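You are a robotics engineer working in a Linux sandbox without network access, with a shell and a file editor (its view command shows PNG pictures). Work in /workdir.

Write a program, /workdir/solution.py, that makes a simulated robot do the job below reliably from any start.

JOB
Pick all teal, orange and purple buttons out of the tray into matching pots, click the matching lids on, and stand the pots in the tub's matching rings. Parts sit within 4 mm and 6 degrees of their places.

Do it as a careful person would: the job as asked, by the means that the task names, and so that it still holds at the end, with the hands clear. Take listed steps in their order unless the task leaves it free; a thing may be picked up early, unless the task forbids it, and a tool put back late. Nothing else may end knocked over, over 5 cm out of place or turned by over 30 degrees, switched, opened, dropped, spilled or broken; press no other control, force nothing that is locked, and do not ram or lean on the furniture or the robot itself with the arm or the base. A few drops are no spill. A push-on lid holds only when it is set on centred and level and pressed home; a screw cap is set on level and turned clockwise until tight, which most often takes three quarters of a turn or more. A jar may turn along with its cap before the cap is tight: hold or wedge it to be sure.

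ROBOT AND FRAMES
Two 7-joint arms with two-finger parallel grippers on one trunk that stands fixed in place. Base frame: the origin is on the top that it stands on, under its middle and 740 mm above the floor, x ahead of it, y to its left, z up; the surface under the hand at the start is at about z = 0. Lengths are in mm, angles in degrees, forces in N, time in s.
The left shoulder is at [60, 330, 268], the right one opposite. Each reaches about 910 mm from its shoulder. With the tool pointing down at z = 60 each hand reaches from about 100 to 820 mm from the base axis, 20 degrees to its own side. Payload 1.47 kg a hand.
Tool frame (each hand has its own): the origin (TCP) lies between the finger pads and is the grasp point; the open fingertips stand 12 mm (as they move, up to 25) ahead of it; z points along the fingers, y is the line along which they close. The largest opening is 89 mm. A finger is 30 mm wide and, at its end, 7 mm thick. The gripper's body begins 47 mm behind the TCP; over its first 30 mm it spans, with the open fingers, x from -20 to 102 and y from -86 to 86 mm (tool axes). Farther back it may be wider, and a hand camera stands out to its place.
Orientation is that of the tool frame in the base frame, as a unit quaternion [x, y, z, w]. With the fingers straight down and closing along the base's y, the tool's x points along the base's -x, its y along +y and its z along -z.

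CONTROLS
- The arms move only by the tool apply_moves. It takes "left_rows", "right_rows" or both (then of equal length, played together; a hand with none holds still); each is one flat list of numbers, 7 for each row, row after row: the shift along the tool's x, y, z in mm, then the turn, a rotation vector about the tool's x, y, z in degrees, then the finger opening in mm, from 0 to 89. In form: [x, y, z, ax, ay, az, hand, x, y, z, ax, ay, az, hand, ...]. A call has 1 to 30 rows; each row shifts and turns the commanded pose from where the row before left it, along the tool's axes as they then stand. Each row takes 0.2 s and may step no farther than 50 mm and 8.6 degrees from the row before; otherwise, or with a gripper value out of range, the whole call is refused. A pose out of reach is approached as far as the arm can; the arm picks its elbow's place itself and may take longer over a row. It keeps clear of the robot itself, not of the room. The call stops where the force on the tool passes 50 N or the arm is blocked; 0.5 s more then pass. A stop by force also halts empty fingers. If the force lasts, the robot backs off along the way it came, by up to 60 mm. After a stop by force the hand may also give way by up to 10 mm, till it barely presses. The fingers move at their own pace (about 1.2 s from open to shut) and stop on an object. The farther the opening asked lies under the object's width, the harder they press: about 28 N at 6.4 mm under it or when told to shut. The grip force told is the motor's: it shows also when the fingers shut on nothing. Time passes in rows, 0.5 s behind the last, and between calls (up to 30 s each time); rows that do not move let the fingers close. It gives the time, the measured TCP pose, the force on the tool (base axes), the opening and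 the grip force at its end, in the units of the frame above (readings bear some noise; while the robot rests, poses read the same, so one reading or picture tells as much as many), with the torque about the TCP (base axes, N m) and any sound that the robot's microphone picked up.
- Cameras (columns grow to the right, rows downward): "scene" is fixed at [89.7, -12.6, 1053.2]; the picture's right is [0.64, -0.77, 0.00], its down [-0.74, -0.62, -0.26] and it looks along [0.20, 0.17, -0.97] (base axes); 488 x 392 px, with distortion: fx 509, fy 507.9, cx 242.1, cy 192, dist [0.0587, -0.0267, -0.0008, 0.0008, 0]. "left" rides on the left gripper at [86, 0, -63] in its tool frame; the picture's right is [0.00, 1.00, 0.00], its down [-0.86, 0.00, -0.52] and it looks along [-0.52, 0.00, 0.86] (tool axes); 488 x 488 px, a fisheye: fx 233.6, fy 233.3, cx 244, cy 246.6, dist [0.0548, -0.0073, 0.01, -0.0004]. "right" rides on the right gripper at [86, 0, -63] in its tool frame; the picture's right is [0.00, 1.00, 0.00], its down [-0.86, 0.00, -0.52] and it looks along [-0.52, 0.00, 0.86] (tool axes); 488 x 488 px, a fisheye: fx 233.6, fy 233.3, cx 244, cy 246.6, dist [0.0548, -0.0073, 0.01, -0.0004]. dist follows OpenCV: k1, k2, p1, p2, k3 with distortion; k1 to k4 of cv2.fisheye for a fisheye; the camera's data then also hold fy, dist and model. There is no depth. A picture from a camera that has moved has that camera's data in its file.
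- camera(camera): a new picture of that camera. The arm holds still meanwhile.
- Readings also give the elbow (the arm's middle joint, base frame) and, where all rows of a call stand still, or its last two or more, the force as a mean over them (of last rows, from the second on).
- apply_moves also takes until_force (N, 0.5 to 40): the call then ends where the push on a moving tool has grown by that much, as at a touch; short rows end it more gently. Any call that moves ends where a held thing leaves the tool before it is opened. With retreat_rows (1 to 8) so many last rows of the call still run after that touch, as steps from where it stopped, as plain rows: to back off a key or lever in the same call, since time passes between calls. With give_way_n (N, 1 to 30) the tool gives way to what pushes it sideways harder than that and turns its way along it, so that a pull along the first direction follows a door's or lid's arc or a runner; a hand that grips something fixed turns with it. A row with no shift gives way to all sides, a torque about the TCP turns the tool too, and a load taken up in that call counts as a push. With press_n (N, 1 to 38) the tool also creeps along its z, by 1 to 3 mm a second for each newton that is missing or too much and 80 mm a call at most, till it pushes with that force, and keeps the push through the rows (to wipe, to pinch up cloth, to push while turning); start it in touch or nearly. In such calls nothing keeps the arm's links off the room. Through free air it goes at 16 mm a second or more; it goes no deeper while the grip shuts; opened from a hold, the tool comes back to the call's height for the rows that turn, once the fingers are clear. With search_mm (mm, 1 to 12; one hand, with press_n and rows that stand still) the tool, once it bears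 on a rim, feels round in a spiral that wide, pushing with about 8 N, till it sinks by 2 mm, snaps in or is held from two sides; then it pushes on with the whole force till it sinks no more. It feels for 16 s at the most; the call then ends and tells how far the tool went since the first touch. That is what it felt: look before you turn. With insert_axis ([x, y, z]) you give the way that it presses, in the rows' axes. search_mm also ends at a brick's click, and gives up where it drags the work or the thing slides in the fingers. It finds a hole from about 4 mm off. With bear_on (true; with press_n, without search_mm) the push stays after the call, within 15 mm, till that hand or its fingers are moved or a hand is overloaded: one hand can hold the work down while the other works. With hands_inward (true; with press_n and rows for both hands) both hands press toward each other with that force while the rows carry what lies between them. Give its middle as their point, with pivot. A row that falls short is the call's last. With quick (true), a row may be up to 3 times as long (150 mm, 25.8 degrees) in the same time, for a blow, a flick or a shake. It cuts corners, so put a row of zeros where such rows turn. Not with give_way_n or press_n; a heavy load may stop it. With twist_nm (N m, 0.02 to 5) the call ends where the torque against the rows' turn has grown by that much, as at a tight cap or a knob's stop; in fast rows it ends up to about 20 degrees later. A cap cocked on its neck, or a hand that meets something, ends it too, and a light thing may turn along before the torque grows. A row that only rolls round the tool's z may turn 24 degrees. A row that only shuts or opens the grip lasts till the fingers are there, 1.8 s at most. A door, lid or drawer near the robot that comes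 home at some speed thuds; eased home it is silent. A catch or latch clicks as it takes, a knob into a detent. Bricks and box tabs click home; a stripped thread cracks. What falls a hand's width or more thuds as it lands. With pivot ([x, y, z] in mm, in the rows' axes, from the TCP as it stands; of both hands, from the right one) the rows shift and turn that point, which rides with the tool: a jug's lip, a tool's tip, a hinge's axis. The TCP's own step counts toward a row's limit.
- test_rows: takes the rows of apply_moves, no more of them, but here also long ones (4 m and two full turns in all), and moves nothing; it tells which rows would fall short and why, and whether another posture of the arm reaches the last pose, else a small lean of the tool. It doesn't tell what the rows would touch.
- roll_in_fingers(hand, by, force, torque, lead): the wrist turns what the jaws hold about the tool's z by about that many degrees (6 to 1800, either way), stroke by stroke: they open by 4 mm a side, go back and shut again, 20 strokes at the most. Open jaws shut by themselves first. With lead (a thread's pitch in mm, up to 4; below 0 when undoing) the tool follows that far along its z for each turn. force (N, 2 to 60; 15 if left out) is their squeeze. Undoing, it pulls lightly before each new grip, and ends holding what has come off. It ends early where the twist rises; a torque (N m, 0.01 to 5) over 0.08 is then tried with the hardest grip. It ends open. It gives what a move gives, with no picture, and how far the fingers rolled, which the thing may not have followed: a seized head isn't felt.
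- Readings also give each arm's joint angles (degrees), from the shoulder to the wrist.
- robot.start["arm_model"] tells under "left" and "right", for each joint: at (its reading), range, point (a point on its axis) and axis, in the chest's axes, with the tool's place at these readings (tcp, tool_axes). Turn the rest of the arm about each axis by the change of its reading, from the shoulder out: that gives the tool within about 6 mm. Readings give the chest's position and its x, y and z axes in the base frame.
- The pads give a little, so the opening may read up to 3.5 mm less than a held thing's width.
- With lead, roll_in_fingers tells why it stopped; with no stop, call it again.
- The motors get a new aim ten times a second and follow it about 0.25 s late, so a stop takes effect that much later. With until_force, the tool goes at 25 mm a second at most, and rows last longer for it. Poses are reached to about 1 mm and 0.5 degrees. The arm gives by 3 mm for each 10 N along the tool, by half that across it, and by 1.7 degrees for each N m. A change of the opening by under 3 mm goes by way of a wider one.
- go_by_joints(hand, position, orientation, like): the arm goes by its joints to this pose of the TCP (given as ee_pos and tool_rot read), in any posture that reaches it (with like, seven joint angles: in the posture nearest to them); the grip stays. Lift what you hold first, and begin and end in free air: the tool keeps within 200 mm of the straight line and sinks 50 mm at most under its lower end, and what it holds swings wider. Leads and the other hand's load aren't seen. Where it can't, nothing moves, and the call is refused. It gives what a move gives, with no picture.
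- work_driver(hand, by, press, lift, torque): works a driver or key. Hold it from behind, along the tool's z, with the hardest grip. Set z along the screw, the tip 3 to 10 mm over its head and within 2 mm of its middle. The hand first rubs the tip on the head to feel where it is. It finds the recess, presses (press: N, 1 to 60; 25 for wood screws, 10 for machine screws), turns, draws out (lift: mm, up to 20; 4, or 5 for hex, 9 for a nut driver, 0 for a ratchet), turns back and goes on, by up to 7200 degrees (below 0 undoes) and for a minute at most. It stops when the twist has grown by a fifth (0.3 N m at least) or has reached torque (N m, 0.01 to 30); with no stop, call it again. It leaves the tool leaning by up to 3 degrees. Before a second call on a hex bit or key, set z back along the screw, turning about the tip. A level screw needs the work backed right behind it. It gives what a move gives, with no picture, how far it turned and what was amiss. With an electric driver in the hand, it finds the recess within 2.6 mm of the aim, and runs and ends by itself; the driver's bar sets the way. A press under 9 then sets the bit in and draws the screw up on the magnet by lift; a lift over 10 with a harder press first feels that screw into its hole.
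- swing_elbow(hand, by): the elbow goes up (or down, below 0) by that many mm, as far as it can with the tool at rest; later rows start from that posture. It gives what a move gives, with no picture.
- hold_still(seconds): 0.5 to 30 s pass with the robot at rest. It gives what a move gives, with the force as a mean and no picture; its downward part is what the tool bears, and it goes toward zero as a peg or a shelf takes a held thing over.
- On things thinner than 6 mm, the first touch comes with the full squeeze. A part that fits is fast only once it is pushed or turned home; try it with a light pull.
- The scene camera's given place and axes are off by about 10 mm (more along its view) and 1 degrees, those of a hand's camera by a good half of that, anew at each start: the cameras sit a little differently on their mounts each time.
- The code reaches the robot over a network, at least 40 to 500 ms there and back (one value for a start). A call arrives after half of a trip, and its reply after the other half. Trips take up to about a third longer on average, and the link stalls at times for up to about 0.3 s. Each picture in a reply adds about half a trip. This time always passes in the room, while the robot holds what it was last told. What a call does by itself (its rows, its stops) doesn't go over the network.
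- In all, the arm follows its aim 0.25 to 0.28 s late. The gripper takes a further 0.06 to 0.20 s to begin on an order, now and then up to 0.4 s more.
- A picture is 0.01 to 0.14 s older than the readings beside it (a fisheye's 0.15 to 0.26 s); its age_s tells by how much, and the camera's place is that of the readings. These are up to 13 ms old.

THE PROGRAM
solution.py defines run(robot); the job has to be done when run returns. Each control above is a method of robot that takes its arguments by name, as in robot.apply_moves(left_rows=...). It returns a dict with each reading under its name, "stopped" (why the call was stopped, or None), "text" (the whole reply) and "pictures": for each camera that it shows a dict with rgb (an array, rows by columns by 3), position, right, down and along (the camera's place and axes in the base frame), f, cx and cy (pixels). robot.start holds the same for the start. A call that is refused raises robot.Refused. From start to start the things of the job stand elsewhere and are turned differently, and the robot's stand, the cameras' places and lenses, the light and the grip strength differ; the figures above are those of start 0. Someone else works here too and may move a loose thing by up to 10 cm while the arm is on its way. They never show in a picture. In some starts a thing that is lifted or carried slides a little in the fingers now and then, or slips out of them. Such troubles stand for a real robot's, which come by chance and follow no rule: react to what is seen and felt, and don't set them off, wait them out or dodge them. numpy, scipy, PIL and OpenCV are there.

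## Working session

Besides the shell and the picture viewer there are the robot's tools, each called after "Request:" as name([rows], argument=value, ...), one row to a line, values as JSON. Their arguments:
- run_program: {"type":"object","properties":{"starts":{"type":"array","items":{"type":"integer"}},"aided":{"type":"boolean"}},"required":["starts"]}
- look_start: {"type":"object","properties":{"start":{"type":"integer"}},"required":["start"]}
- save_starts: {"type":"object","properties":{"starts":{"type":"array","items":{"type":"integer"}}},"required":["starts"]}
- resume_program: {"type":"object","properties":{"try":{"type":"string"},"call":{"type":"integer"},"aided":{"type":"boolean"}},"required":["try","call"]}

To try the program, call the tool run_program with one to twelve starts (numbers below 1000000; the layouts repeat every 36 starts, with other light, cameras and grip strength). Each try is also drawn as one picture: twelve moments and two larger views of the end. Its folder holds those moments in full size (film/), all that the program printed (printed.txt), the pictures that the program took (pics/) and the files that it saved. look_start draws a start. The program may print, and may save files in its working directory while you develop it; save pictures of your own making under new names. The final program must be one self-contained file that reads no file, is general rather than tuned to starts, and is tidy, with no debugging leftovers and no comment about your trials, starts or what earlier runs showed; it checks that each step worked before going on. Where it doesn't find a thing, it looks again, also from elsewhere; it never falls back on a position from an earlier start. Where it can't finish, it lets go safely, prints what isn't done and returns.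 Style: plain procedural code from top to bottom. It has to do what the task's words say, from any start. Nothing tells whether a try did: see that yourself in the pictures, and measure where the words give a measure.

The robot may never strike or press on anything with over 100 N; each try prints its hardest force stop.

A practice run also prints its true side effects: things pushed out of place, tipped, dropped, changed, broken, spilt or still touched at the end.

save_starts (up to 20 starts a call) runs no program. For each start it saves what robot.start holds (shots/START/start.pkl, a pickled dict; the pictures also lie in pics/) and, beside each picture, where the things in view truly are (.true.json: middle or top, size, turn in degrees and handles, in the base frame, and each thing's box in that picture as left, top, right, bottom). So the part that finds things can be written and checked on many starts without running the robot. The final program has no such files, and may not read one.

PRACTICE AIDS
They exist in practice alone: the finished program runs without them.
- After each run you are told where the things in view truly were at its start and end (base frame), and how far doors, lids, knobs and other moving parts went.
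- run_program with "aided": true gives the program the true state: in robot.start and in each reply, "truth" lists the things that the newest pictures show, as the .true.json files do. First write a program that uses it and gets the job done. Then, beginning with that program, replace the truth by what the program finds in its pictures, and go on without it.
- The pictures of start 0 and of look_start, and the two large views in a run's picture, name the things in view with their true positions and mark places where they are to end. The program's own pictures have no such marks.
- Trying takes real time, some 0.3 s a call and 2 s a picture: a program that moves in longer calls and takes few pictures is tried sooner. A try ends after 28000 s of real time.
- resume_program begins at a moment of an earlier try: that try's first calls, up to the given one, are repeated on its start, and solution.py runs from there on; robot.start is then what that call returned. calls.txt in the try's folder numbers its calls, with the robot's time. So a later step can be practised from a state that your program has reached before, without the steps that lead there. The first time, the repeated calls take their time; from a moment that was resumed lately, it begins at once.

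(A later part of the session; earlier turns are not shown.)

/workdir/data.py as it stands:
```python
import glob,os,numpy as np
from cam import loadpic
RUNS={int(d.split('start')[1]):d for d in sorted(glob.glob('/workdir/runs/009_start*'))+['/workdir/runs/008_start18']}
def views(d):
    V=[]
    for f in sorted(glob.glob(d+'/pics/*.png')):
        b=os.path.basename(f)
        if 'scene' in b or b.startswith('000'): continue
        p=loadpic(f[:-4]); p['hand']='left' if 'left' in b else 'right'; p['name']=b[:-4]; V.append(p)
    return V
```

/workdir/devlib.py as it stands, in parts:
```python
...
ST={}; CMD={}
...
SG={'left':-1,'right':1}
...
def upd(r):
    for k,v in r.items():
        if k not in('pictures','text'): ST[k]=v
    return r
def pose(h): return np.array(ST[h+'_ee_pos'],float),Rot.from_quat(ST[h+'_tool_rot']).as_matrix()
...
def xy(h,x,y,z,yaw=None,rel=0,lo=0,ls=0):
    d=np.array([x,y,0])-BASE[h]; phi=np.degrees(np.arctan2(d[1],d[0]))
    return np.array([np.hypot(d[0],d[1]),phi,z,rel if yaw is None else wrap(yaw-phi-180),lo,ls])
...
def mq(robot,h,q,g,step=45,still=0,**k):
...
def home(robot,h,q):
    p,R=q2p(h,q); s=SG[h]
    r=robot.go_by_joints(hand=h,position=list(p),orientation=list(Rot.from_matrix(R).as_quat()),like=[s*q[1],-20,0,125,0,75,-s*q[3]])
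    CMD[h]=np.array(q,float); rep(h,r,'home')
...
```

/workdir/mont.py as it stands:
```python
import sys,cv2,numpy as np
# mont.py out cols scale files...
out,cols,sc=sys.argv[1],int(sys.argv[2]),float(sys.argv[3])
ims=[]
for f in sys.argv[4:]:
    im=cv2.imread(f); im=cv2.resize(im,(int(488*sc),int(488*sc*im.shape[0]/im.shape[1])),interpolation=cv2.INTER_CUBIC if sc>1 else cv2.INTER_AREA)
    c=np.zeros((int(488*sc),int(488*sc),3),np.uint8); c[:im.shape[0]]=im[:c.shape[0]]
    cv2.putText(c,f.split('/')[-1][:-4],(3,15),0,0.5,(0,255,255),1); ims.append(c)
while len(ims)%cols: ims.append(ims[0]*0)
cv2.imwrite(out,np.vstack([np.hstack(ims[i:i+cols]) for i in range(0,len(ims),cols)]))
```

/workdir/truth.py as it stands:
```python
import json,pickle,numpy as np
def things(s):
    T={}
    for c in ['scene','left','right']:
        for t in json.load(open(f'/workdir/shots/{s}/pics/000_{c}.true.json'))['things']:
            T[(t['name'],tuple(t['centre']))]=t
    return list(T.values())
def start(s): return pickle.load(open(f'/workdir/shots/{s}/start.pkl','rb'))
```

View /workdir/tmp/m.png

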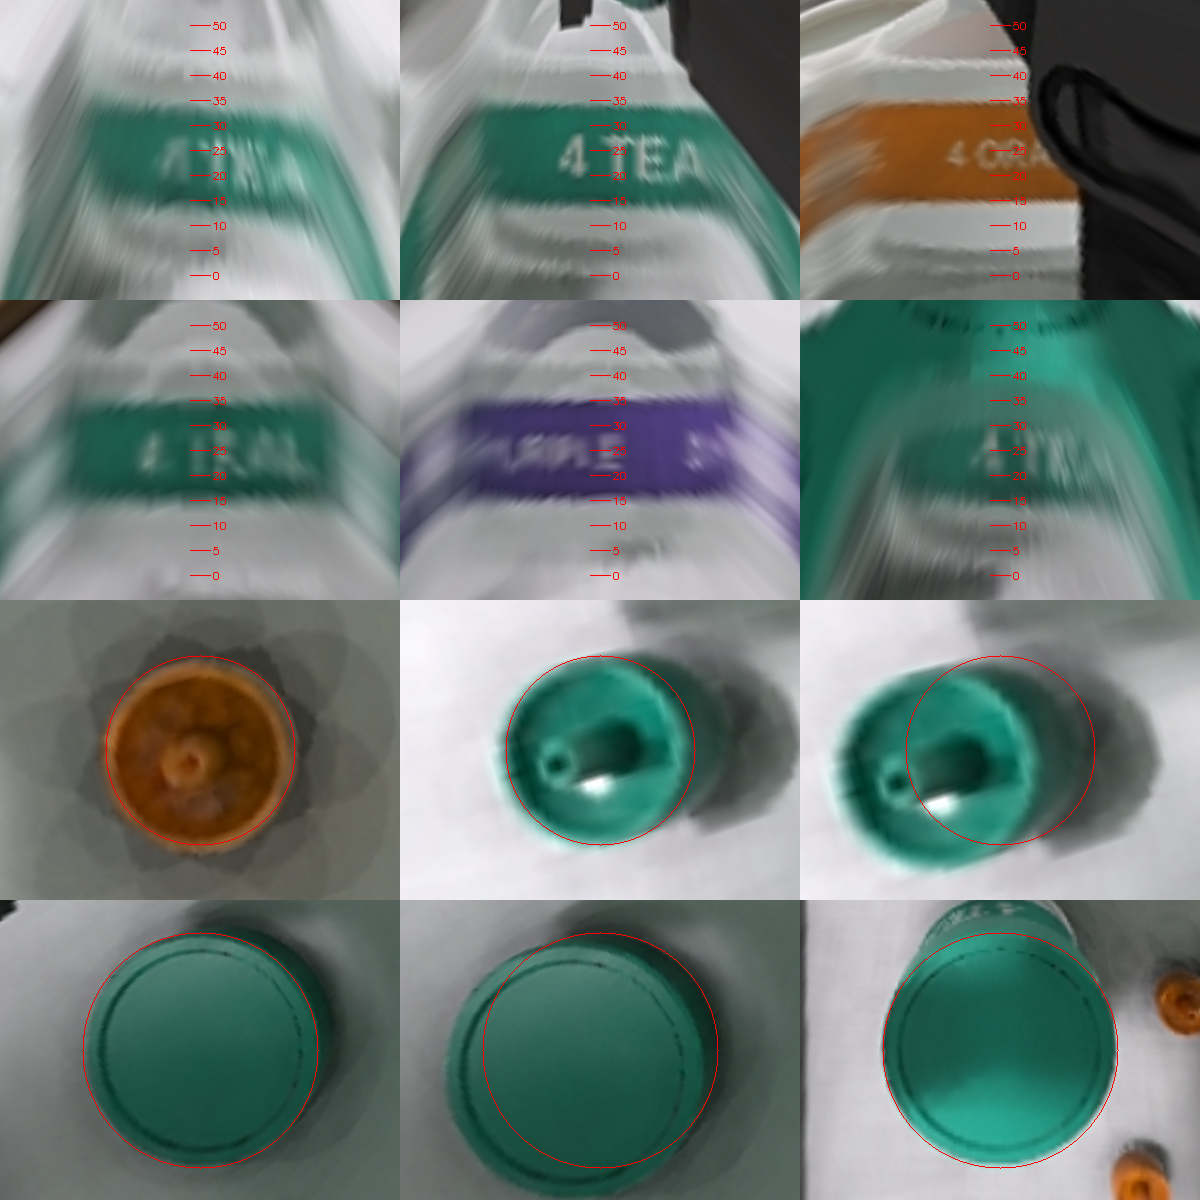

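```bash
cd /workdir; python -c "
from truth import *
for s in range(36):
    T=things(s); tub=[t for t in T if 'tub' in t['name']][0]['centre']
    o=[]
    for t in T:
        c=t['centre']; L=np.hypot(c[0]-60,c[1]-330); R=np.hypot(c[0]-60,c[1]+330)
        if not any(k in t['name'] for k in('pot','lid','teal coat','orange coat','purple coat')): continue
        if L>690 or L<165 or c[0]>tub[0]+55 or np.hypot(c[0],c[1])<150: o.append('%s(%d,%d)L%d'%(t['name'].split()[-1][0],c[0],c[1],L))
    print(s,'tub',[int(a) for a in tub[:2]],len(T),' '.join(o))
"
```

```text
0 tub [453, 138] 16 b(527,433)L478 b(131,48)L290 b(175,272)L128
1 tub [445, 120] 16 b(586,367)L527 p(113,224)L118
2 tub [455, -97] 16 b(420,-371)L788 b(373,-297)L700
3 tub [454, 132] 16 p(515,417)L463
4 tub [445, 140] 16 b(155,274)L110 b(131,216)L134 b(170,344)L110
5 tub [444, 122] 16 b(185,327)L125
6 tub [445, 120] 16 b(154,275)L108 b(214,276)L163 p(93,115)L217
7 tub [457, 36] 16 b(136,197)L153 p(555,313)L495 b(119,-52)L386
8 tub [439, 131] 16 b(154,254)L120 b(168,313)L109
9 tub [447, 120] 16 b(126,0)L336 b(597,369)L538 b(139,214)L140 b(130,52)L286 b(198,296)L142
10 tub [450, 138] 16 b(185,346)L126 b(155,267)L113 b(209,271)L160
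11 tub [453, 5] 16 b(509,-292)L767 b(116,198)L143
12 tub [449, 207] 16 b(535,492)L501 b(188,374)L135 l(590,-79)L669
13 tub [445, 120] 16 b(216,338)L156 b(129,209)L139
14 tub [460, 131] 16 b(174,334)L114
15 tub [450, 109] 16 p(127,221)L127 b(137,12)L327 b(106,85)L249 l(120,-63)L397
16 tub [445, 120] 16 b(123,13)L323 b(157,273)L112 b(149,319)L89
17 tub [451, 94] 16 p(513,425)L462 b(218,367)L162
18 tub [445, 220] 16 p(568,514)L540 b(534,-50)L607
19 tub [443, 130] 16 b(181,237)L152
20 tub [445, 120] 16 b(149,-12)L353 p(109,188)L150
21 tub [461, 132] 16 b(129,221)L129 b(117,71)L265
22 tub [440, 170] 16 b(194,354)L136 b(130,27)L310 b(149,281)L101
23 tub [445, 120] 16 p(506,374)L448 p(137,224)L131
24 tub [395, 220] 16 b(113,179)L160 b(102,68)L265 p(141,423)L123 b(146,-22)L362 b(51,215)L115
25 tub [445, 120] 16 p(205,345)L145 b(168,226)L149
26 tub [445, 120] 16 p(541,289)L482 b(218,329)L158 b(153,324)L93
27 tub [441, 162] 16 b(100,108)L225 b(160,276)L113 p(220,364)L163 b(163,226)L146
28 tub [445, 120] 16 p(201,336)L141
29 tub [449, 109] 16 b(157,268)L115 b(119,29)L306 b(168,212)L159 p(223,329)L163
30 tub [445, 120] 16 b(157,267)L115
31 tub [437, 124] 16 b(500,-176)L670 p(502,375)L444 b(97,243)L94 b(151,249)L121 b(192,232)L164
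32 tub [453, 1] 16 p(588,291)L529 b(115,82)L254 l(407,-328)L743
33 tub [453, 81] 16 b(553,-220)L738 l(390,-285)L697
34 tub [441, 135] 16 b(173,362)L117 b(100,108)L225
35 tub [440, 127] 16 b(132,238)L116 b(178,280)L128 b(221,315)L161
```

```bash
cd /workdir; python -c "
from truth import *
m=start(0)['arm_model']['left']
print(m)" | cut -c1-1500; cat > exp5.py <<'EOF'
sys.stdout=open('log.txt','w')
def run(robot):
    upd(robot.start)
    for h in('left','right'):
        p,R=pose(h); q=xy(h,*p,yaw=0); q[3]=abs(q[3])*np.sign(-SG[h]*ST[h+'_joint angles'][6]); CMD[h]=q
        q=q.copy(); q[0]=min(q[0],440) if h=='left' or q[1]<0 else 440; q[2]=340; mq(robot,h,q,89)
        q=CMD[h].copy(); q[3]=65; home(robot,h,q)
    home(robot,'right',[430,-5,400,0,0,0]); mq(robot,'right',[220,-5,520,0,0,0],89)
    h='left'
    V=[(400,y,240,-90) for y in(500,360,220,80,-60)]+[(380,-190,240,-100)]+[(230,-230,240,90)]+[(250,y,240,90) for y in(-90,50,190)]+[(280,330,240,90),(250,470,240,90)]
    for x,y,z,yaw in V:
        mq(robot,h,xy(h,x,y,z,yaw=yaw),89,still=1); robot.camera(camera=h)
    sys.stdout.flush()
EOF
cat devlib.py exp5.py > solution.py
```

```text
{'at': [-42.46, -19.95, 14.99, 116.25, 5.1, 83.1, 151.07], 'range': [[-175.0, 175.0], [-116.0, 118.0], [-175.0, 175.0], [-3.0, 181.0], [-175.0, 175.0], [-95.0, 178.0], [-175.0, 175.0]], 'point': [[60.0, 330.0, 0.0], [60.0, 330.0, 0.0], [-13.7, 262.5, 275.5], [30.6, 284.7, 292.8], [339.6, 447.7, 328.2], [339.6, 447.7, 328.2], [406.1, 484.5, 231.2]], 'axis': [[0.0, 0.0, -1.0], [-0.6751, 0.7377, 0.0], [0.2517, 0.2303, -0.94], [-0.4728, 0.8767, 0.0882], [-0.8687, -0.4806, 0.1202], [-0.4841, 0.875, 0.0], [0.0, 0.0001, 1.0]], 'slides': [False, False, False, False, False, False, False], 'tcp': [406.1, 484.5, 81.4], 'tool_axes': [[-1.0,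 -0.0004, 0.0], [-0.0004, 1.0, -0.0001], [0.0, -0.0001, -1.0]]}
```

Request:
run_program(starts=[1,2,6,7,11,15,18,24,26,32])

```text
start 1: the program ran to its end; ended at 38 s after 45 calls; force stops 0; side effects: none; picture: runs/015_start1/film.png
truly, at the start (base frame, mm): order tub middle [445.0, 120.0, 12.0], turned -90.0 degrees; teal button pot middle [376.0, 338.0, 21.0], turned -107.0 degrees; teal coat button middle [137.0, 153.0, 7.0], turned 76.0 degrees; teal coat button middle [258.0, -177.0, 7.0], turned -39.0 degrees; teal coat button middle [586.0, 367.0, 7.0], turned 144.0 degrees; teal coat button middle [151.0, -19.0, 7.0], turned -127.0 degrees; orange button pot middle [483.0, 315.0, 21.0], turned -178.0 degrees; orange coat button middle [276.0, 9.0, 11.0], turned -16.0 degrees; orange coat button middle [208.0, -14.0, 7.0], turned -111.0 degrees; orange coat button middle [291.0, -100.0, 7.0], turned -106.0 degrees; orange coat button middle [267.0, 340.0, 7.0], turned 67.0 degrees; purple button pot middle [113.0, 224.0, 21.0], turned -142.0 degrees; purple coat button middle [258.0, 175.0, 11.0], turned -179.0 degrees; purple coat button middle [250.0, 283.0, 7.0], turned 128.0 degrees; purple coat button middle [283.0, -35.0, 7.0], turned -28.0 degrees; teal snap lid middle [363.0, -218.0, 5.0], turned -112.0 degrees
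truly, at the end (base frame, mm): order tub middle [445.0, 120.0, 12.0], turned -90.0 degrees; teal button pot middle [376.0, 338.0, 21.0], turned -107.0 degrees; teal coat button middle [137.0, 153.0, 7.0], turned 76.0 degrees; teal coat button middle [258.0, -177.0, 7.0], turned -39.0 degrees; teal coat button middle [586.0, 367.0, 7.0], turned 144.0 degrees; teal coat button middle [151.0, -19.0, 7.0], turned -127.0 degrees; orange button pot middle [483.0, 315.0, 21.0], turned -178.0 degrees; orange coat button middle [276.0, 9.0, 11.0], turned -16.0 degrees; orange coat button middle [208.0, -14.0, 7.0], turned -111.0 degrees; orange coat button middle [291.0, -100.0, 7.0], turned -106.0 degrees; orange coat button middle [267.0, 340.0, 7.0], turned 67.0 degrees; purple button pot middle [113.0, 224.0, 21.0], turned -142.0 degrees; purple coat button middle [258.0, 175.0, 11.0], turned -179.0 degrees; purple coat button middle [250.0, 283.0, 7.0], turned 128.0 degrees; purple coat button middle [283.0, -35.0, 7.0], turned -28.0 degrees; teal snap lid middle [363.0, -218.0, 5.0], turned -112.0 degrees

start 2: the program ran to its end; ended at 50 s after 45 calls; force stops 0; side effects: none; picture: runs/015_start2/film.png
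truly, at the start (base frame, mm): order tub middle [455.0, -97.0, 12.0], turned -92.0 degrees; teal button pot middle [354.0, 93.0, 21.0], turned 5.0 degrees; teal coat button middle [160.0, -91.0, 7.0], turned -80.0 degrees; teal coat button middle [420.0, -371.0, 7.0], turned 150.0 degrees; teal coat button middle [164.0, -3.0, 7.0], turned -111.0 degrees; teal coat button middle [373.0, -297.0, 7.0], turned -94.0 degrees; orange button pot middle [458.0, 139.0, 21.0], turned -16.0 degrees; orange coat button middle [278.0, 58.0, 7.0], turned -132.0 degrees; orange coat button middle [306.0, -302.0, 7.0], turned 174.0 degrees; orange coat button middle [344.0, -256.0, 7.0], turned -122.0 degrees; orange coat button middle [284.0, -257.0, 7.0], turned -71.0 degrees; purple button pot middle [263.0, 137.0, 21.0], turned 84.0 degrees; purple coat button middle [132.0, 82.0, 7.0], turned -30.0 degrees; purple coat button middle [229.0, -71.0, 11.0], turned 17.0 degrees; purple coat button middle [201.0, 135.0, 7.0], turned 63.0 degrees; teal snap lid middle [202.0, -343.0, 5.0], turned -87.0 degrees
truly, at the end (base frame, mm): order tub middle [455.0, -97.0, 12.0], turned -92.0 degrees; teal button pot middle [354.0, 93.0, 21.0], turned 5.0 degrees; teal coat button middle [160.0, -91.0, 7.0], turned -80.0 degrees; teal coat button middle [420.0, -371.0, 7.0], turned 150.0 degrees; teal coat button middle [164.0, -3.0, 7.0], turned -111.0 degrees; teal coat button middle [373.0, -297.0, 7.0], turned -94.0 degrees; orange button pot middle [458.0, 139.0, 21.0], turned -16.0 degrees; orange coat button middle [278.0, 58.0, 7.0], turned -132.0 degrees; orange coat button middle [306.0, -302.0, 7.0], turned 174.0 degrees; orange coat button middle [344.0, -256.0, 7.0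], turned -122.0 degrees; orange coat button middle [284.0, -257.0, 7.0], turned -71.0 degrees; purple button pot middle [263.0, 137.0, 21.0], turned 84.0 degrees; purple coat button middle [132.0, 82.0, 7.0], turned -30.0 degrees; purple coat button middle [229.0, -71.0, 11.0], turned 17.0 degrees; purple coat button middle [201.0, 135.0, 7.0], turned 63.0 degrees; teal snap lid middle [202.0, -343.0, 5.0], turned -87.0 degrees

start 6: the program ran to its end; ended at 40 s after 45 calls; force stops 0; side effects: none; picture: runs/015_start6/film.png
truly, at the start (base frame, mm): order tub middle [445.0, 120.0, 12.0], turned -90.0 degrees; teal button pot middle [361.0, 326.0, 21.0], turned -100.0 degrees; teal coat button middle [291.0, 167.0, 11.0], turned 136.0 degrees; teal coat button middle [179.0, 159.0, 7.0], turned -7.0 degrees; teal coat button middle [154.0, 275.0, 7.0], turned 124.0 degrees; teal coat button middle [439.0, -133.0, 7.0], turned 85.0 degrees; orange button pot middle [450.0, 342.0, 21.0], turned 167.0 degrees; orange coat button middle [305.0, 368.0, 7.0], turned 91.0 degrees; orange coat button middle [362.0, -67.0, 7.0], turned 97.0 degrees; orange coat button middle [214.0, 276.0, 7.0], turned 5.0 degrees; orange coat button middle [235.0, 38.0, 11.0], turned -96.0 degrees; purple button pot middle [93.0, 115.0, 21.0], turned 92.0 degrees; purple coat button middle [169.0, 201.0, 7.0], turned 48.0 degrees; purple coat button middle [344.0, 18.0, 11.0], turned -53.0 degrees; purple coat button middle [342.0, -170.0, 7.0], turned -174.0 degrees; teal snap lid middle [290.0, -60.0, 5.0], turned 76.0 degrees
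truly, at the end (base frame, mm): order tub middle [445.0, 120.0, 12.0], turned -90.0 degrees; teal button pot middle [361.0, 326.0, 21.0], turned -100.0 degrees; teal coat button middle [291.0, 167.0, 11.0], turned 136.0 degrees; teal coat button middle [179.0, 159.0, 7.0], turned -7.0 degrees; teal coat button middle [154.0, 275.0, 7.0], turned 124.0 degrees; teal coat button middle [439.0, -133.0, 7.0], turned 85.0 degrees; orange button pot middle [450.0, 342.0, 21.0], turned 167.0 degrees; orange coat button middle [305.0, 368.0, 7.0], turned 91.0 degrees; orange coat button middle [362.0, -67.0, 7.0], turned 97.0 degrees; orange coat button middle [214.0, 276.0, 7.0], turned 5.0 degrees; orange coat button middle [235.0, 38.0, 11.0], turned -96.0 degrees; purple button pot middle [93.0, 115.0, 21.0], turned 92.0 degrees; purple coat button middle [169.0, 201.0, 7.0], turned 48.0 degrees; purple coat button middle [344.0, 18.0, 11.0], turned -53.0 degrees; purple coat button middle [342.0, -170.0, 7.0], turned -174.0 degrees; teal snap lid middle [290.0, -60.0, 5.0], turned 76.0 degrees

start 7: the program ran to its end; ended at 46 s after 45 calls; force stops 0; side effects: none; picture: runs/015_start7/film.png
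truly, at the start (base frame, mm): order tub middle [457.0, 36.0, 12.0], turned -91.0 degrees; teal button pot middle [370.0, 210.0, 21.0], turned -90.0 degrees; teal coat button middle [273.0, 213.0, 7.0], turned 120.0 degrees; teal coat button middle [136.0, 197.0, 7.0], turned 136.0 degrees; teal coat button middle [167.0, -85.0, 7.0], turned 112.0 degrees; teal coat button middle [345.0, 123.0, 11.0], turned 11.0 degrees; orange button pot middle [461.0, 211.0, 21.0], turned -93.0 degrees; orange coat button middle [249.0, 253.0, 7.0], turned 105.0 degrees; orange coat button middle [347.0, -5.0, 11.0], turned -178.0 degrees; orange coat button middle [172.0, 18.0, 7.0], turned -5.0 degrees; orange coat button middle [487.0, 303.0, 7.0], turned -23.0 degrees; purple button pot middle [555.0, 313.0, 21.0], turned 86.0 degrees; purple coat button middle [119.0, -52.0, 7.0], turned -145.0 degrees; purple coat button middle [302.0, 166.0, 7.0], turned 46.0 degrees; purple coat button middle [187.0, 195.0, 7.0], turned -120.0 degrees; teal snap lid middle [225.0, -177.0, 5.0], turned 100.0 degrees
truly, at the end (base frame, mm): order tub middle [457.0, 36.0, 12.0], turned -91.0 degrees; teal button pot middle [370.0, 210.0, 21.0], turned -90.0 degrees; teal coat button middle [273.0, 213.0, 7.0], turned 120.0 degrees; teal coat button middle [136.0, 197.0, 7.0], turned 136.0 degrees; teal coat button middle [167.0, -85.0, 7.0], turned 112.0 degrees; teal coat button middle [345.0, 123.0, 11.0], turned 11.0 degrees; orange button pot middle [461.0, 211.0, 21.0], turned -93.0 degrees; orange coat button middle [249.0, 253.0, 7.0], turned 105.0 degrees; orange coat button middle [347.0, -5.0, 11.0], turned -178.0 degrees; orange coat button middle [172.0, 18.0, 7.0],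 turned -5.0 degrees; orange coat button middle [487.0, 303.0, 7.0], turned -23.0 degrees; purple button pot middle [555.0, 313.0, 21.0], turned 86.0 degrees; purple coat button middle [119.0, -52.0, 7.0], turned -145.0 degrees; purple coat button middle [302.0, 166.0, 7.0], turned 46.0 degrees; purple coat button middle [187.0, 195.0, 7.0], turned -120.0 degrees; teal snap lid middle [225.0, -177.0, 5.0], turned 100.0 degrees

start 11: the program ran to its end; ended at 53 s after 45 calls; force stops 0; side effects: none; picture: runs/015_start11/film.png
truly, at the start (base frame, mm): order tub middle [453.0, 5.0, 12.0], turned -88.0 degrees; teal button pot middle [388.0, 207.0, 21.0], turned -87.0 degrees; teal coat button middle [351.0, 21.0, 11.0], turned 116.0 degrees; teal coat button middle [509.0, -292.0, 7.0], turned 162.0 degrees; teal coat button middle [504.0, 286.0, 7.0], turned -68.0 degrees; teal coat button middle [172.0, 31.0, 7.0], turned 169.0 degrees; orange button pot middle [470.0, 201.0, 21.0], turned 84.0 degrees; orange coat button middle [146.0, -96.0, 7.0], turned -24.0 degrees; orange coat button middle [116.0, 198.0, 7.0], turned -38.0 degrees; orange coat button middle [201.0, -147.0, 7.0], turned -3.0 degrees; orange coat button middle [160.0, 143.0, 7.0], turned 80.0 degrees; purple button pot middle [273.0, 210.0, 21.0], turned -83.0 degrees; purple coat button middle [200.0, 130.0, 7.0], turned 131.0 degrees; purple coat button middle [162.0, -205.0, 7.0], turned -10.0 degrees; purple coat button middle [224.0, -68.0, 11.0], turned 55.0 degrees; teal snap lid middle [271.0, -172.0, 5.0], turned 58.0 degrees
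truly, at the end (base frame, mm): order tub middle [453.0, 5.0, 12.0], turned -88.0 degrees; teal button pot middle [388.0, 207.0, 21.0], turned -87.0 degrees; teal coat button middle [351.0, 21.0, 11.0], turned 116.0 degrees; teal coat button middle [509.0, -292.0, 7.0], turned 162.0 degrees; teal coat button middle [504.0, 286.0, 7.0], turned -68.0 degrees; teal coat button middle [172.0, 31.0, 7.0], turned 169.0 degrees; orange button pot middle [470.0, 201.0, 21.0], turned 84.0 degrees; orange coat button middle [146.0, -96.0, 7.0], turned -24.0 degrees; orange coat button middle [116.0, 198.0, 7.0], turned -38.0 degrees; orange coat button middle [201.0, -147.0, 7.0], turned -3.0 degrees; orange coat button middle [160.0, 143.0, 7.0], turned 80.0 degrees; purple button pot middle [273.0, 210.0, 21.0], turned -83.0 degrees; purple coat button middle [200.0, 130.0, 7.0], turned 131.0 degrees; purple coat button middle [162.0, -205.0, 7.0], turned -10.0 degrees; purple coat button middle [224.0, -68.0, 11.0], turned 55.0 degrees; teal snap lid middle [271.0, -172.0, 5.0], turned 58.0 degrees

start 15: the program ran to its end; ended at 39 s after 45 calls; force stops 0; side effects: none; picture: runs/015_start15/film.png
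truly, at the start (base frame, mm): order tub middle [450.0, 109.0, 12.0], turned -90.0 degrees; teal button pot middle [127.0, 221.0, 21.0], turned 87.0 degrees; teal coat button middle [315.0, 27.0, 11.0], turned 56.0 degrees; teal coat button middle [465.0, -61.0, 7.0], turned 5.0 degrees; teal coat button middle [199.0, 48.0, 7.0], turned 105.0 degrees; teal coat button middle [347.0, -172.0, 7.0], turned 6.0 degrees; orange button pot middle [420.0, 277.0, 21.0], turned 1.0 degrees; orange coat button middle [137.0, 12.0, 7.0], turned -45.0 degrees; orange coat button middle [251.0, 77.0, 11.0], turned 26.0 degrees; orange coat button middle [325.0, 294.0, 7.0], turned 128.0 degrees; orange coat button middle [486.0, -133.0, 7.0], turned 163.0 degrees; purple button pot middle [253.0, 330.0, 21.0], turned -86.0 degrees; purple coat button middle [310.0, -43.0, 7.0], turned 70.0 degrees; purple coat button middle [162.0, 151.0, 7.0], turned -103.0 degrees; purple coat button middle [106.0, 85.0, 7.0], turned 62.0 degrees; teal snap lid middle [120.0, -63.0, 5.0], turned 86.0 degrees
truly, at the end (base frame, mm): order tub middle [450.0, 109.0, 12.0], turned -90.0 degrees; teal button pot middle [127.0, 221.0, 21.0], turned 87.0 degrees; teal coat button middle [315.0, 27.0, 11.0], turned 56.0 degrees; teal coat button middle [465.0, -61.0, 7.0], turned 5.0 degrees; teal coat button middle [199.0, 48.0, 7.0], turned 105.0 degrees; teal coat button middle [347.0, -172.0, 7.0], turned 6.0 degrees; orange button pot middle [420.0, 277.0, 21.0], turned 1.0 degrees; orange coat button middle [137.0, 12.0, 7.0], turned -45.0 degrees; orange coat button middle [251.0, 77.0, 11.0], turned 26.0 degrees; orange coat button middle [325.0, 294.0, 7.0], turned 128.0 degrees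; orange coat button middle [486.0, -133.0, 7.0], turned 163.0 degrees; purple button pot middle [253.0, 330.0, 21.0], turned -86.0 degrees; purple coat button middle [310.0, -43.0, 7.0], turned 70.0 degrees; purple coat button middle [162.0, 151.0, 7.0], turned -103.0 degrees; purple coat button middle [106.0, 85.0, 7.0], turned 62.0 degrees; teal snap lid middle [120.0, -63.0, 5.0], turned 86.0 degrees

start 18: the program ran to its end; ended at 38 s after 45 calls; force stops 0; side effects: none; picture: runs/015_start18/film.png
truly, at the start (base frame, mm): order tub middle [445.0, 220.0, 12.0], turned -90.0 degrees; teal button pot middle [568.0, 514.0, 21.0], turned -120.0 degrees; teal coat button middle [318.0, 23.0, 7.0], turned 177.0 degrees; teal coat button middle [429.0, -102.0, 7.0], turned 150.0 degrees; teal coat button middle [289.0, 439.0, 7.0], turned -157.0 degrees; teal coat button middle [250.0, 175.0, 11.0], turned 105.0 degrees; orange button pot middle [425.0, 405.0, 21.0], turned 84.0 degrees; orange coat button middle [376.0, 18.0, 7.0], turned -153.0 degrees; orange coat button middle [354.0, 403.0, 7.0], turned 40.0 degrees; orange coat button middle [193.0, 232.0, 7.0], turned -17.0 degrees; orange coat button middle [534.0, -50.0, 7.0], turned 87.0 degrees; purple button pot middle [110.0, 157.0, 21.0], turned -101.0 degrees; purple coat button middle [299.0, 378.0, 7.0], turned -37.0 degrees; purple coat button middle [350.0, 151.0, 11.0], turned -100.0 degrees; purple coat button middle [353.0, 215.0, 11.0], turned -77.0 degrees; teal snap lid middle [144.0, 56.0, 5.0], turned -93.0 degrees
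truly, at the end (base frame, mm): order tub middle [445.0, 220.0, 12.0], turned -90.0 degrees; teal button pot middle [568.0, 514.0, 21.0], turned -120.0 degrees; teal coat button middle [318.0, 23.0, 7.0], turned 177.0 degrees; teal coat button middle [429.0, -102.0, 7.0], turned 150.0 degrees; teal coat button middle [289.0, 439.0, 7.0], turned -157.0 degrees; teal coat button middle [250.0, 175.0, 11.0], turned 105.0 degrees; orange button pot middle [425.0, 405.0, 21.0], turned 84.0 degrees; orange coat button middle [376.0, 18.0, 7.0], turned -153.0 degrees; orange coat button middle [354.0, 403.0, 7.0], turned 40.0 degrees; orange coat button middle [193.0, 232.0, 7.0], turned -17.0 degrees; orange coat button middle [534.0, -50.0, 7.0], turned 87.0 degrees; purple button pot middle [110.0, 157.0, 21.0], turned -101.0 degrees; purple coat button middle [299.0, 378.0, 7.0], turned -37.0 degrees; purple coat button middle [350.0, 151.0, 11.0], turned -100.0 degrees; purple coat button middle [353.0, 215.0, 11.0], turned -77.0 degrees; teal snap lid middle [144.0, 56.0, 5.0], turned -93.0 degrees

start 24: the program ran to its end; ended at 52 s after 45 calls; force stops 0; side effects: none; picture: runs/015_start24/film.png
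truly, at the start (base frame, mm): order tub middle [395.0, 220.0, 12.0], turned -90.0 degrees; teal button pot middle [317.0, 396.0, 21.0], turned 145.0 degrees; teal coat button middle [378.0, 65.0, 7.0], turned 155.0 degrees; teal coat button middle [175.0, 139.0, 11.0], turned -41.0 degrees; teal coat button middle [113.0, 179.0, 7.0], turned 78.0 degrees; teal coat button middle [245.0, 269.0, 11.0], turned 73.0 degrees; orange button pot middle [408.0, 453.0, 21.0], turned 91.0 degrees; orange coat button middle [307.0, 29.0, 7.0], turned -140.0 degrees; orange coat button middle [248.0, 388.0, 7.0], turned -124.0 degrees; orange coat button middle [102.0, 68.0, 7.0], turned -27.0 degrees; orange coat button middle [219.0, 435.0, 7.0], turned 144.0 degrees; purple button pot middle [141.0, 423.0, 21.0], turned -102.0 degrees; purple coat button middle [146.0, -22.0, 7.0], turned 127.0 degrees; purple coat button middle [438.0, 63.0, 7.0], turned -16.0 degrees; purple coat button middle [51.0, 215.0, 7.0], turned 43.0 degrees; teal snap lid middle [221.0, 40.0, 5.0], turned 94.0 degrees
truly, at the end (base frame, mm): order tub middle [395.0, 220.0, 12.0], turned -90.0 degrees; teal button pot middle [317.0, 396.0, 21.0], turned 145.0 degrees; teal coat button middle [378.0, 65.0, 7.0], turned 155.0 degrees; teal coat button middle [175.0, 139.0, 11.0], turned -41.0 degrees; teal coat button middle [113.0, 179.0, 7.0], turned 78.0 degrees; teal coat button middle [245.0, 269.0, 11.0], turned 73.0 degrees; orange button pot middle [408.0, 453.0, 21.0], turned 91.0 degrees; orange coat button middle [307.0, 29.0, 7.0], turned -140.0 degrees; orange coat button middle [248.0, 388.0, 7.0], turned -124.0 degrees; orange coat button middle [102.0, 68.0, 7.0], turned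 -27.0 degrees; orange coat button middle [219.0, 435.0, 7.0], turned 144.0 degrees; purple button pot middle [141.0, 423.0, 21.0], turned -102.0 degrees; purple coat button middle [146.0, -22.0, 7.0], turned 127.0 degrees; purple coat button middle [438.0, 63.0, 7.0], turned -16.0 degrees; purple coat button middle [51.0, 215.0, 7.0], turned 43.0 degrees; teal snap lid middle [221.0, 40.0, 5.0], turned 94.0 degrees

start 26: the program ran to its end; ended at 49 s after 45 calls; force stops 0; side effects: none; picture: runs/015_start26/film.png
truly, at the start (base frame, mm): order tub middle [445.0, 120.0, 12.0], turned -90.0 degrees; teal button pot middle [369.0, 341.0, 21.0], turned -85.0 degrees; teal coat button middle [478.0, -46.0, 7.0], turned 46.0 degrees; teal coat button middle [229.0, 278.0, 7.0], turned -7.0 degrees; teal coat button middle [96.0, 135.0, 7.0], turned 79.0 degrees; teal coat button middle [374.0, -64.0, 7.0], turned -121.0 degrees; orange button pot middle [541.0, 289.0, 21.0], turned 99.0 degrees; orange coat button middle [336.0, 40.0, 11.0], turned -74.0 degrees; orange coat button middle [218.0, 329.0, 7.0], turned -89.0 degrees; orange coat button middle [373.0, -149.0, 7.0], turned 116.0 degrees; orange coat button middle [153.0, 324.0, 7.0], turned -166.0 degrees; purple button pot middle [288.0, 312.0, 21.0], turned -92.0 degrees; purple coat button middle [200.0, 157.0, 7.0], turned 12.0 degrees; purple coat button middle [191.0, -52.0, 7.0], turned -83.0 degrees; purple coat button middle [236.0, -119.0, 7.0], turned -26.0 degrees; teal snap lid middle [285.0, -58.0, 5.0], turned 89.0 degrees
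truly, at the end (base frame, mm): order tub middle [445.0, 120.0, 12.0], turned -90.0 degrees; teal button pot middle [369.0, 341.0, 21.0], turned -85.0 degrees; teal coat button middle [478.0, -46.0, 7.0], turned 46.0 degrees; teal coat button middle [229.0, 278.0, 7.0], turned -7.0 degrees; teal coat button middle [96.0, 135.0, 7.0], turned 79.0 degrees; teal coat button middle [374.0, -64.0, 7.0], turned -121.0 degrees; orange button pot middle [541.0, 289.0, 21.0], turned 99.0 degrees; orange coat button middle [336.0, 40.0, 11.0], turned -74.0 degrees; orange coat button middle [218.0, 329.0, 7.0], turned -89.0 degrees; orange coat button middle [373.0, -149.0, 7.0], turned 116.0 degrees; orange coat button middle [153.0, 324.0, 7.0], turned -166.0 degrees; purple button pot middle [288.0, 312.0, 21.0], turned -92.0 degrees; purple coat button middle [200.0, 157.0, 7.0], turned 12.0 degrees; purple coat button middle [191.0, -52.0, 7.0], turned -83.0 degrees; purple coat button middle [236.0, -119.0, 7.0], turned -26.0 degrees; teal snap lid middle [285.0, -58.0, 5.0], turned 89.0 degrees

start 32: the program ran to its end; ended at 45 s after 45 calls; force stops 0; side effects: none; picture: runs/015_start32/film.png
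truly, at the start (base frame, mm): order tub middle [453.0, 1.0, 12.0], turned -88.0 degrees; teal button pot middle [588.0, 291.0, 21.0], turned 145.0 degrees; teal coat button middle [229.0, 14.0, 11.0], turned -16.0 degrees; teal coat button middle [328.0, -284.0, 7.0], turned -79.0 degrees; teal coat button middle [255.0, 162.0, 7.0], turned -112.0 degrees; teal coat button middle [387.0, -162.0, 7.0], turned 24.0 degrees; orange button pot middle [337.0, 234.0, 21.0], turned 98.0 degrees; orange coat button middle [115.0, 82.0, 7.0], turned -126.0 degrees; orange coat button middle [217.0, 203.0, 7.0], turned -147.0 degrees; orange coat button middle [347.0, -71.0, 11.0], turned -40.0 degrees; orange coat button middle [354.0, -212.0, 7.0], turned 16.0 degrees; purple button pot middle [106.0, 151.0, 21.0], turned 174.0 degrees; purple coat button middle [253.0, 251.0, 7.0], turned 146.0 degrees; purple coat button middle [175.0, -137.0, 7.0], turned -14.0 degrees; purple coat button middle [271.0, -184.0, 7.0], turned -107.0 degrees; teal snap lid middle [407.0, -328.0, 5.0], turned -159.0 degrees
truly, at the end (base frame, mm): order tub middle [453.0, 1.0, 12.0], turned -88.0 degrees; teal button pot middle [588.0, 291.0, 21.0], turned 145.0 degrees; teal coat button middle [229.0, 14.0, 11.0], turned -16.0 degrees; teal coat button middle [328.0, -284.0, 7.0], turned -79.0 degrees; teal coat button middle [255.0, 162.0, 7.0], turned -112.0 degrees; teal coat button middle [387.0, -162.0, 7.0], turned 24.0 degrees; orange button pot middle [337.0, 234.0, 21.0], turned 98.0 degrees; orange coat button middle [115.0, 82.0, 7.0], turned -126.0 degrees; orange coat button middle [217.0, 203.0, 7.0], turned -147.0 degrees; orange coat button middle [347.0, -71.0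, 11.0], turned -40.0 degrees; orange coat button middle [354.0, -212.0, 7.0], turned 16.0 degrees; purple button pot middle [106.0, 151.0, 21.0], turned 174.0 degrees; purple coat button middle [253.0, 251.0, 7.0], turned 146.0 degrees; purple coat button middle [175.0, -137.0, 7.0], turned -14.0 degrees; purple coat button middle [271.0, -184.0, 7.0], turned -107.0 degrees; teal snap lid middle [407.0, -328.0, 5.0], turned -159.0 degrees
```

```bash
cd /workdir; grep -hE "SKIP|^     " runs/015_*/log.txt | cut -c1-250| head; cat >> data.py <<'EOF'
NEW={int(d.split('start')[1]):d for d in sorted(glob.glob('/workdir/runs/015_start*'))}
EOF
python mont.py tmp/m.png 4 0.9 $(ls runs/015_start18/pics/0*_left.png | grep -v 000_ | sort)
```

```text
(no output)
```

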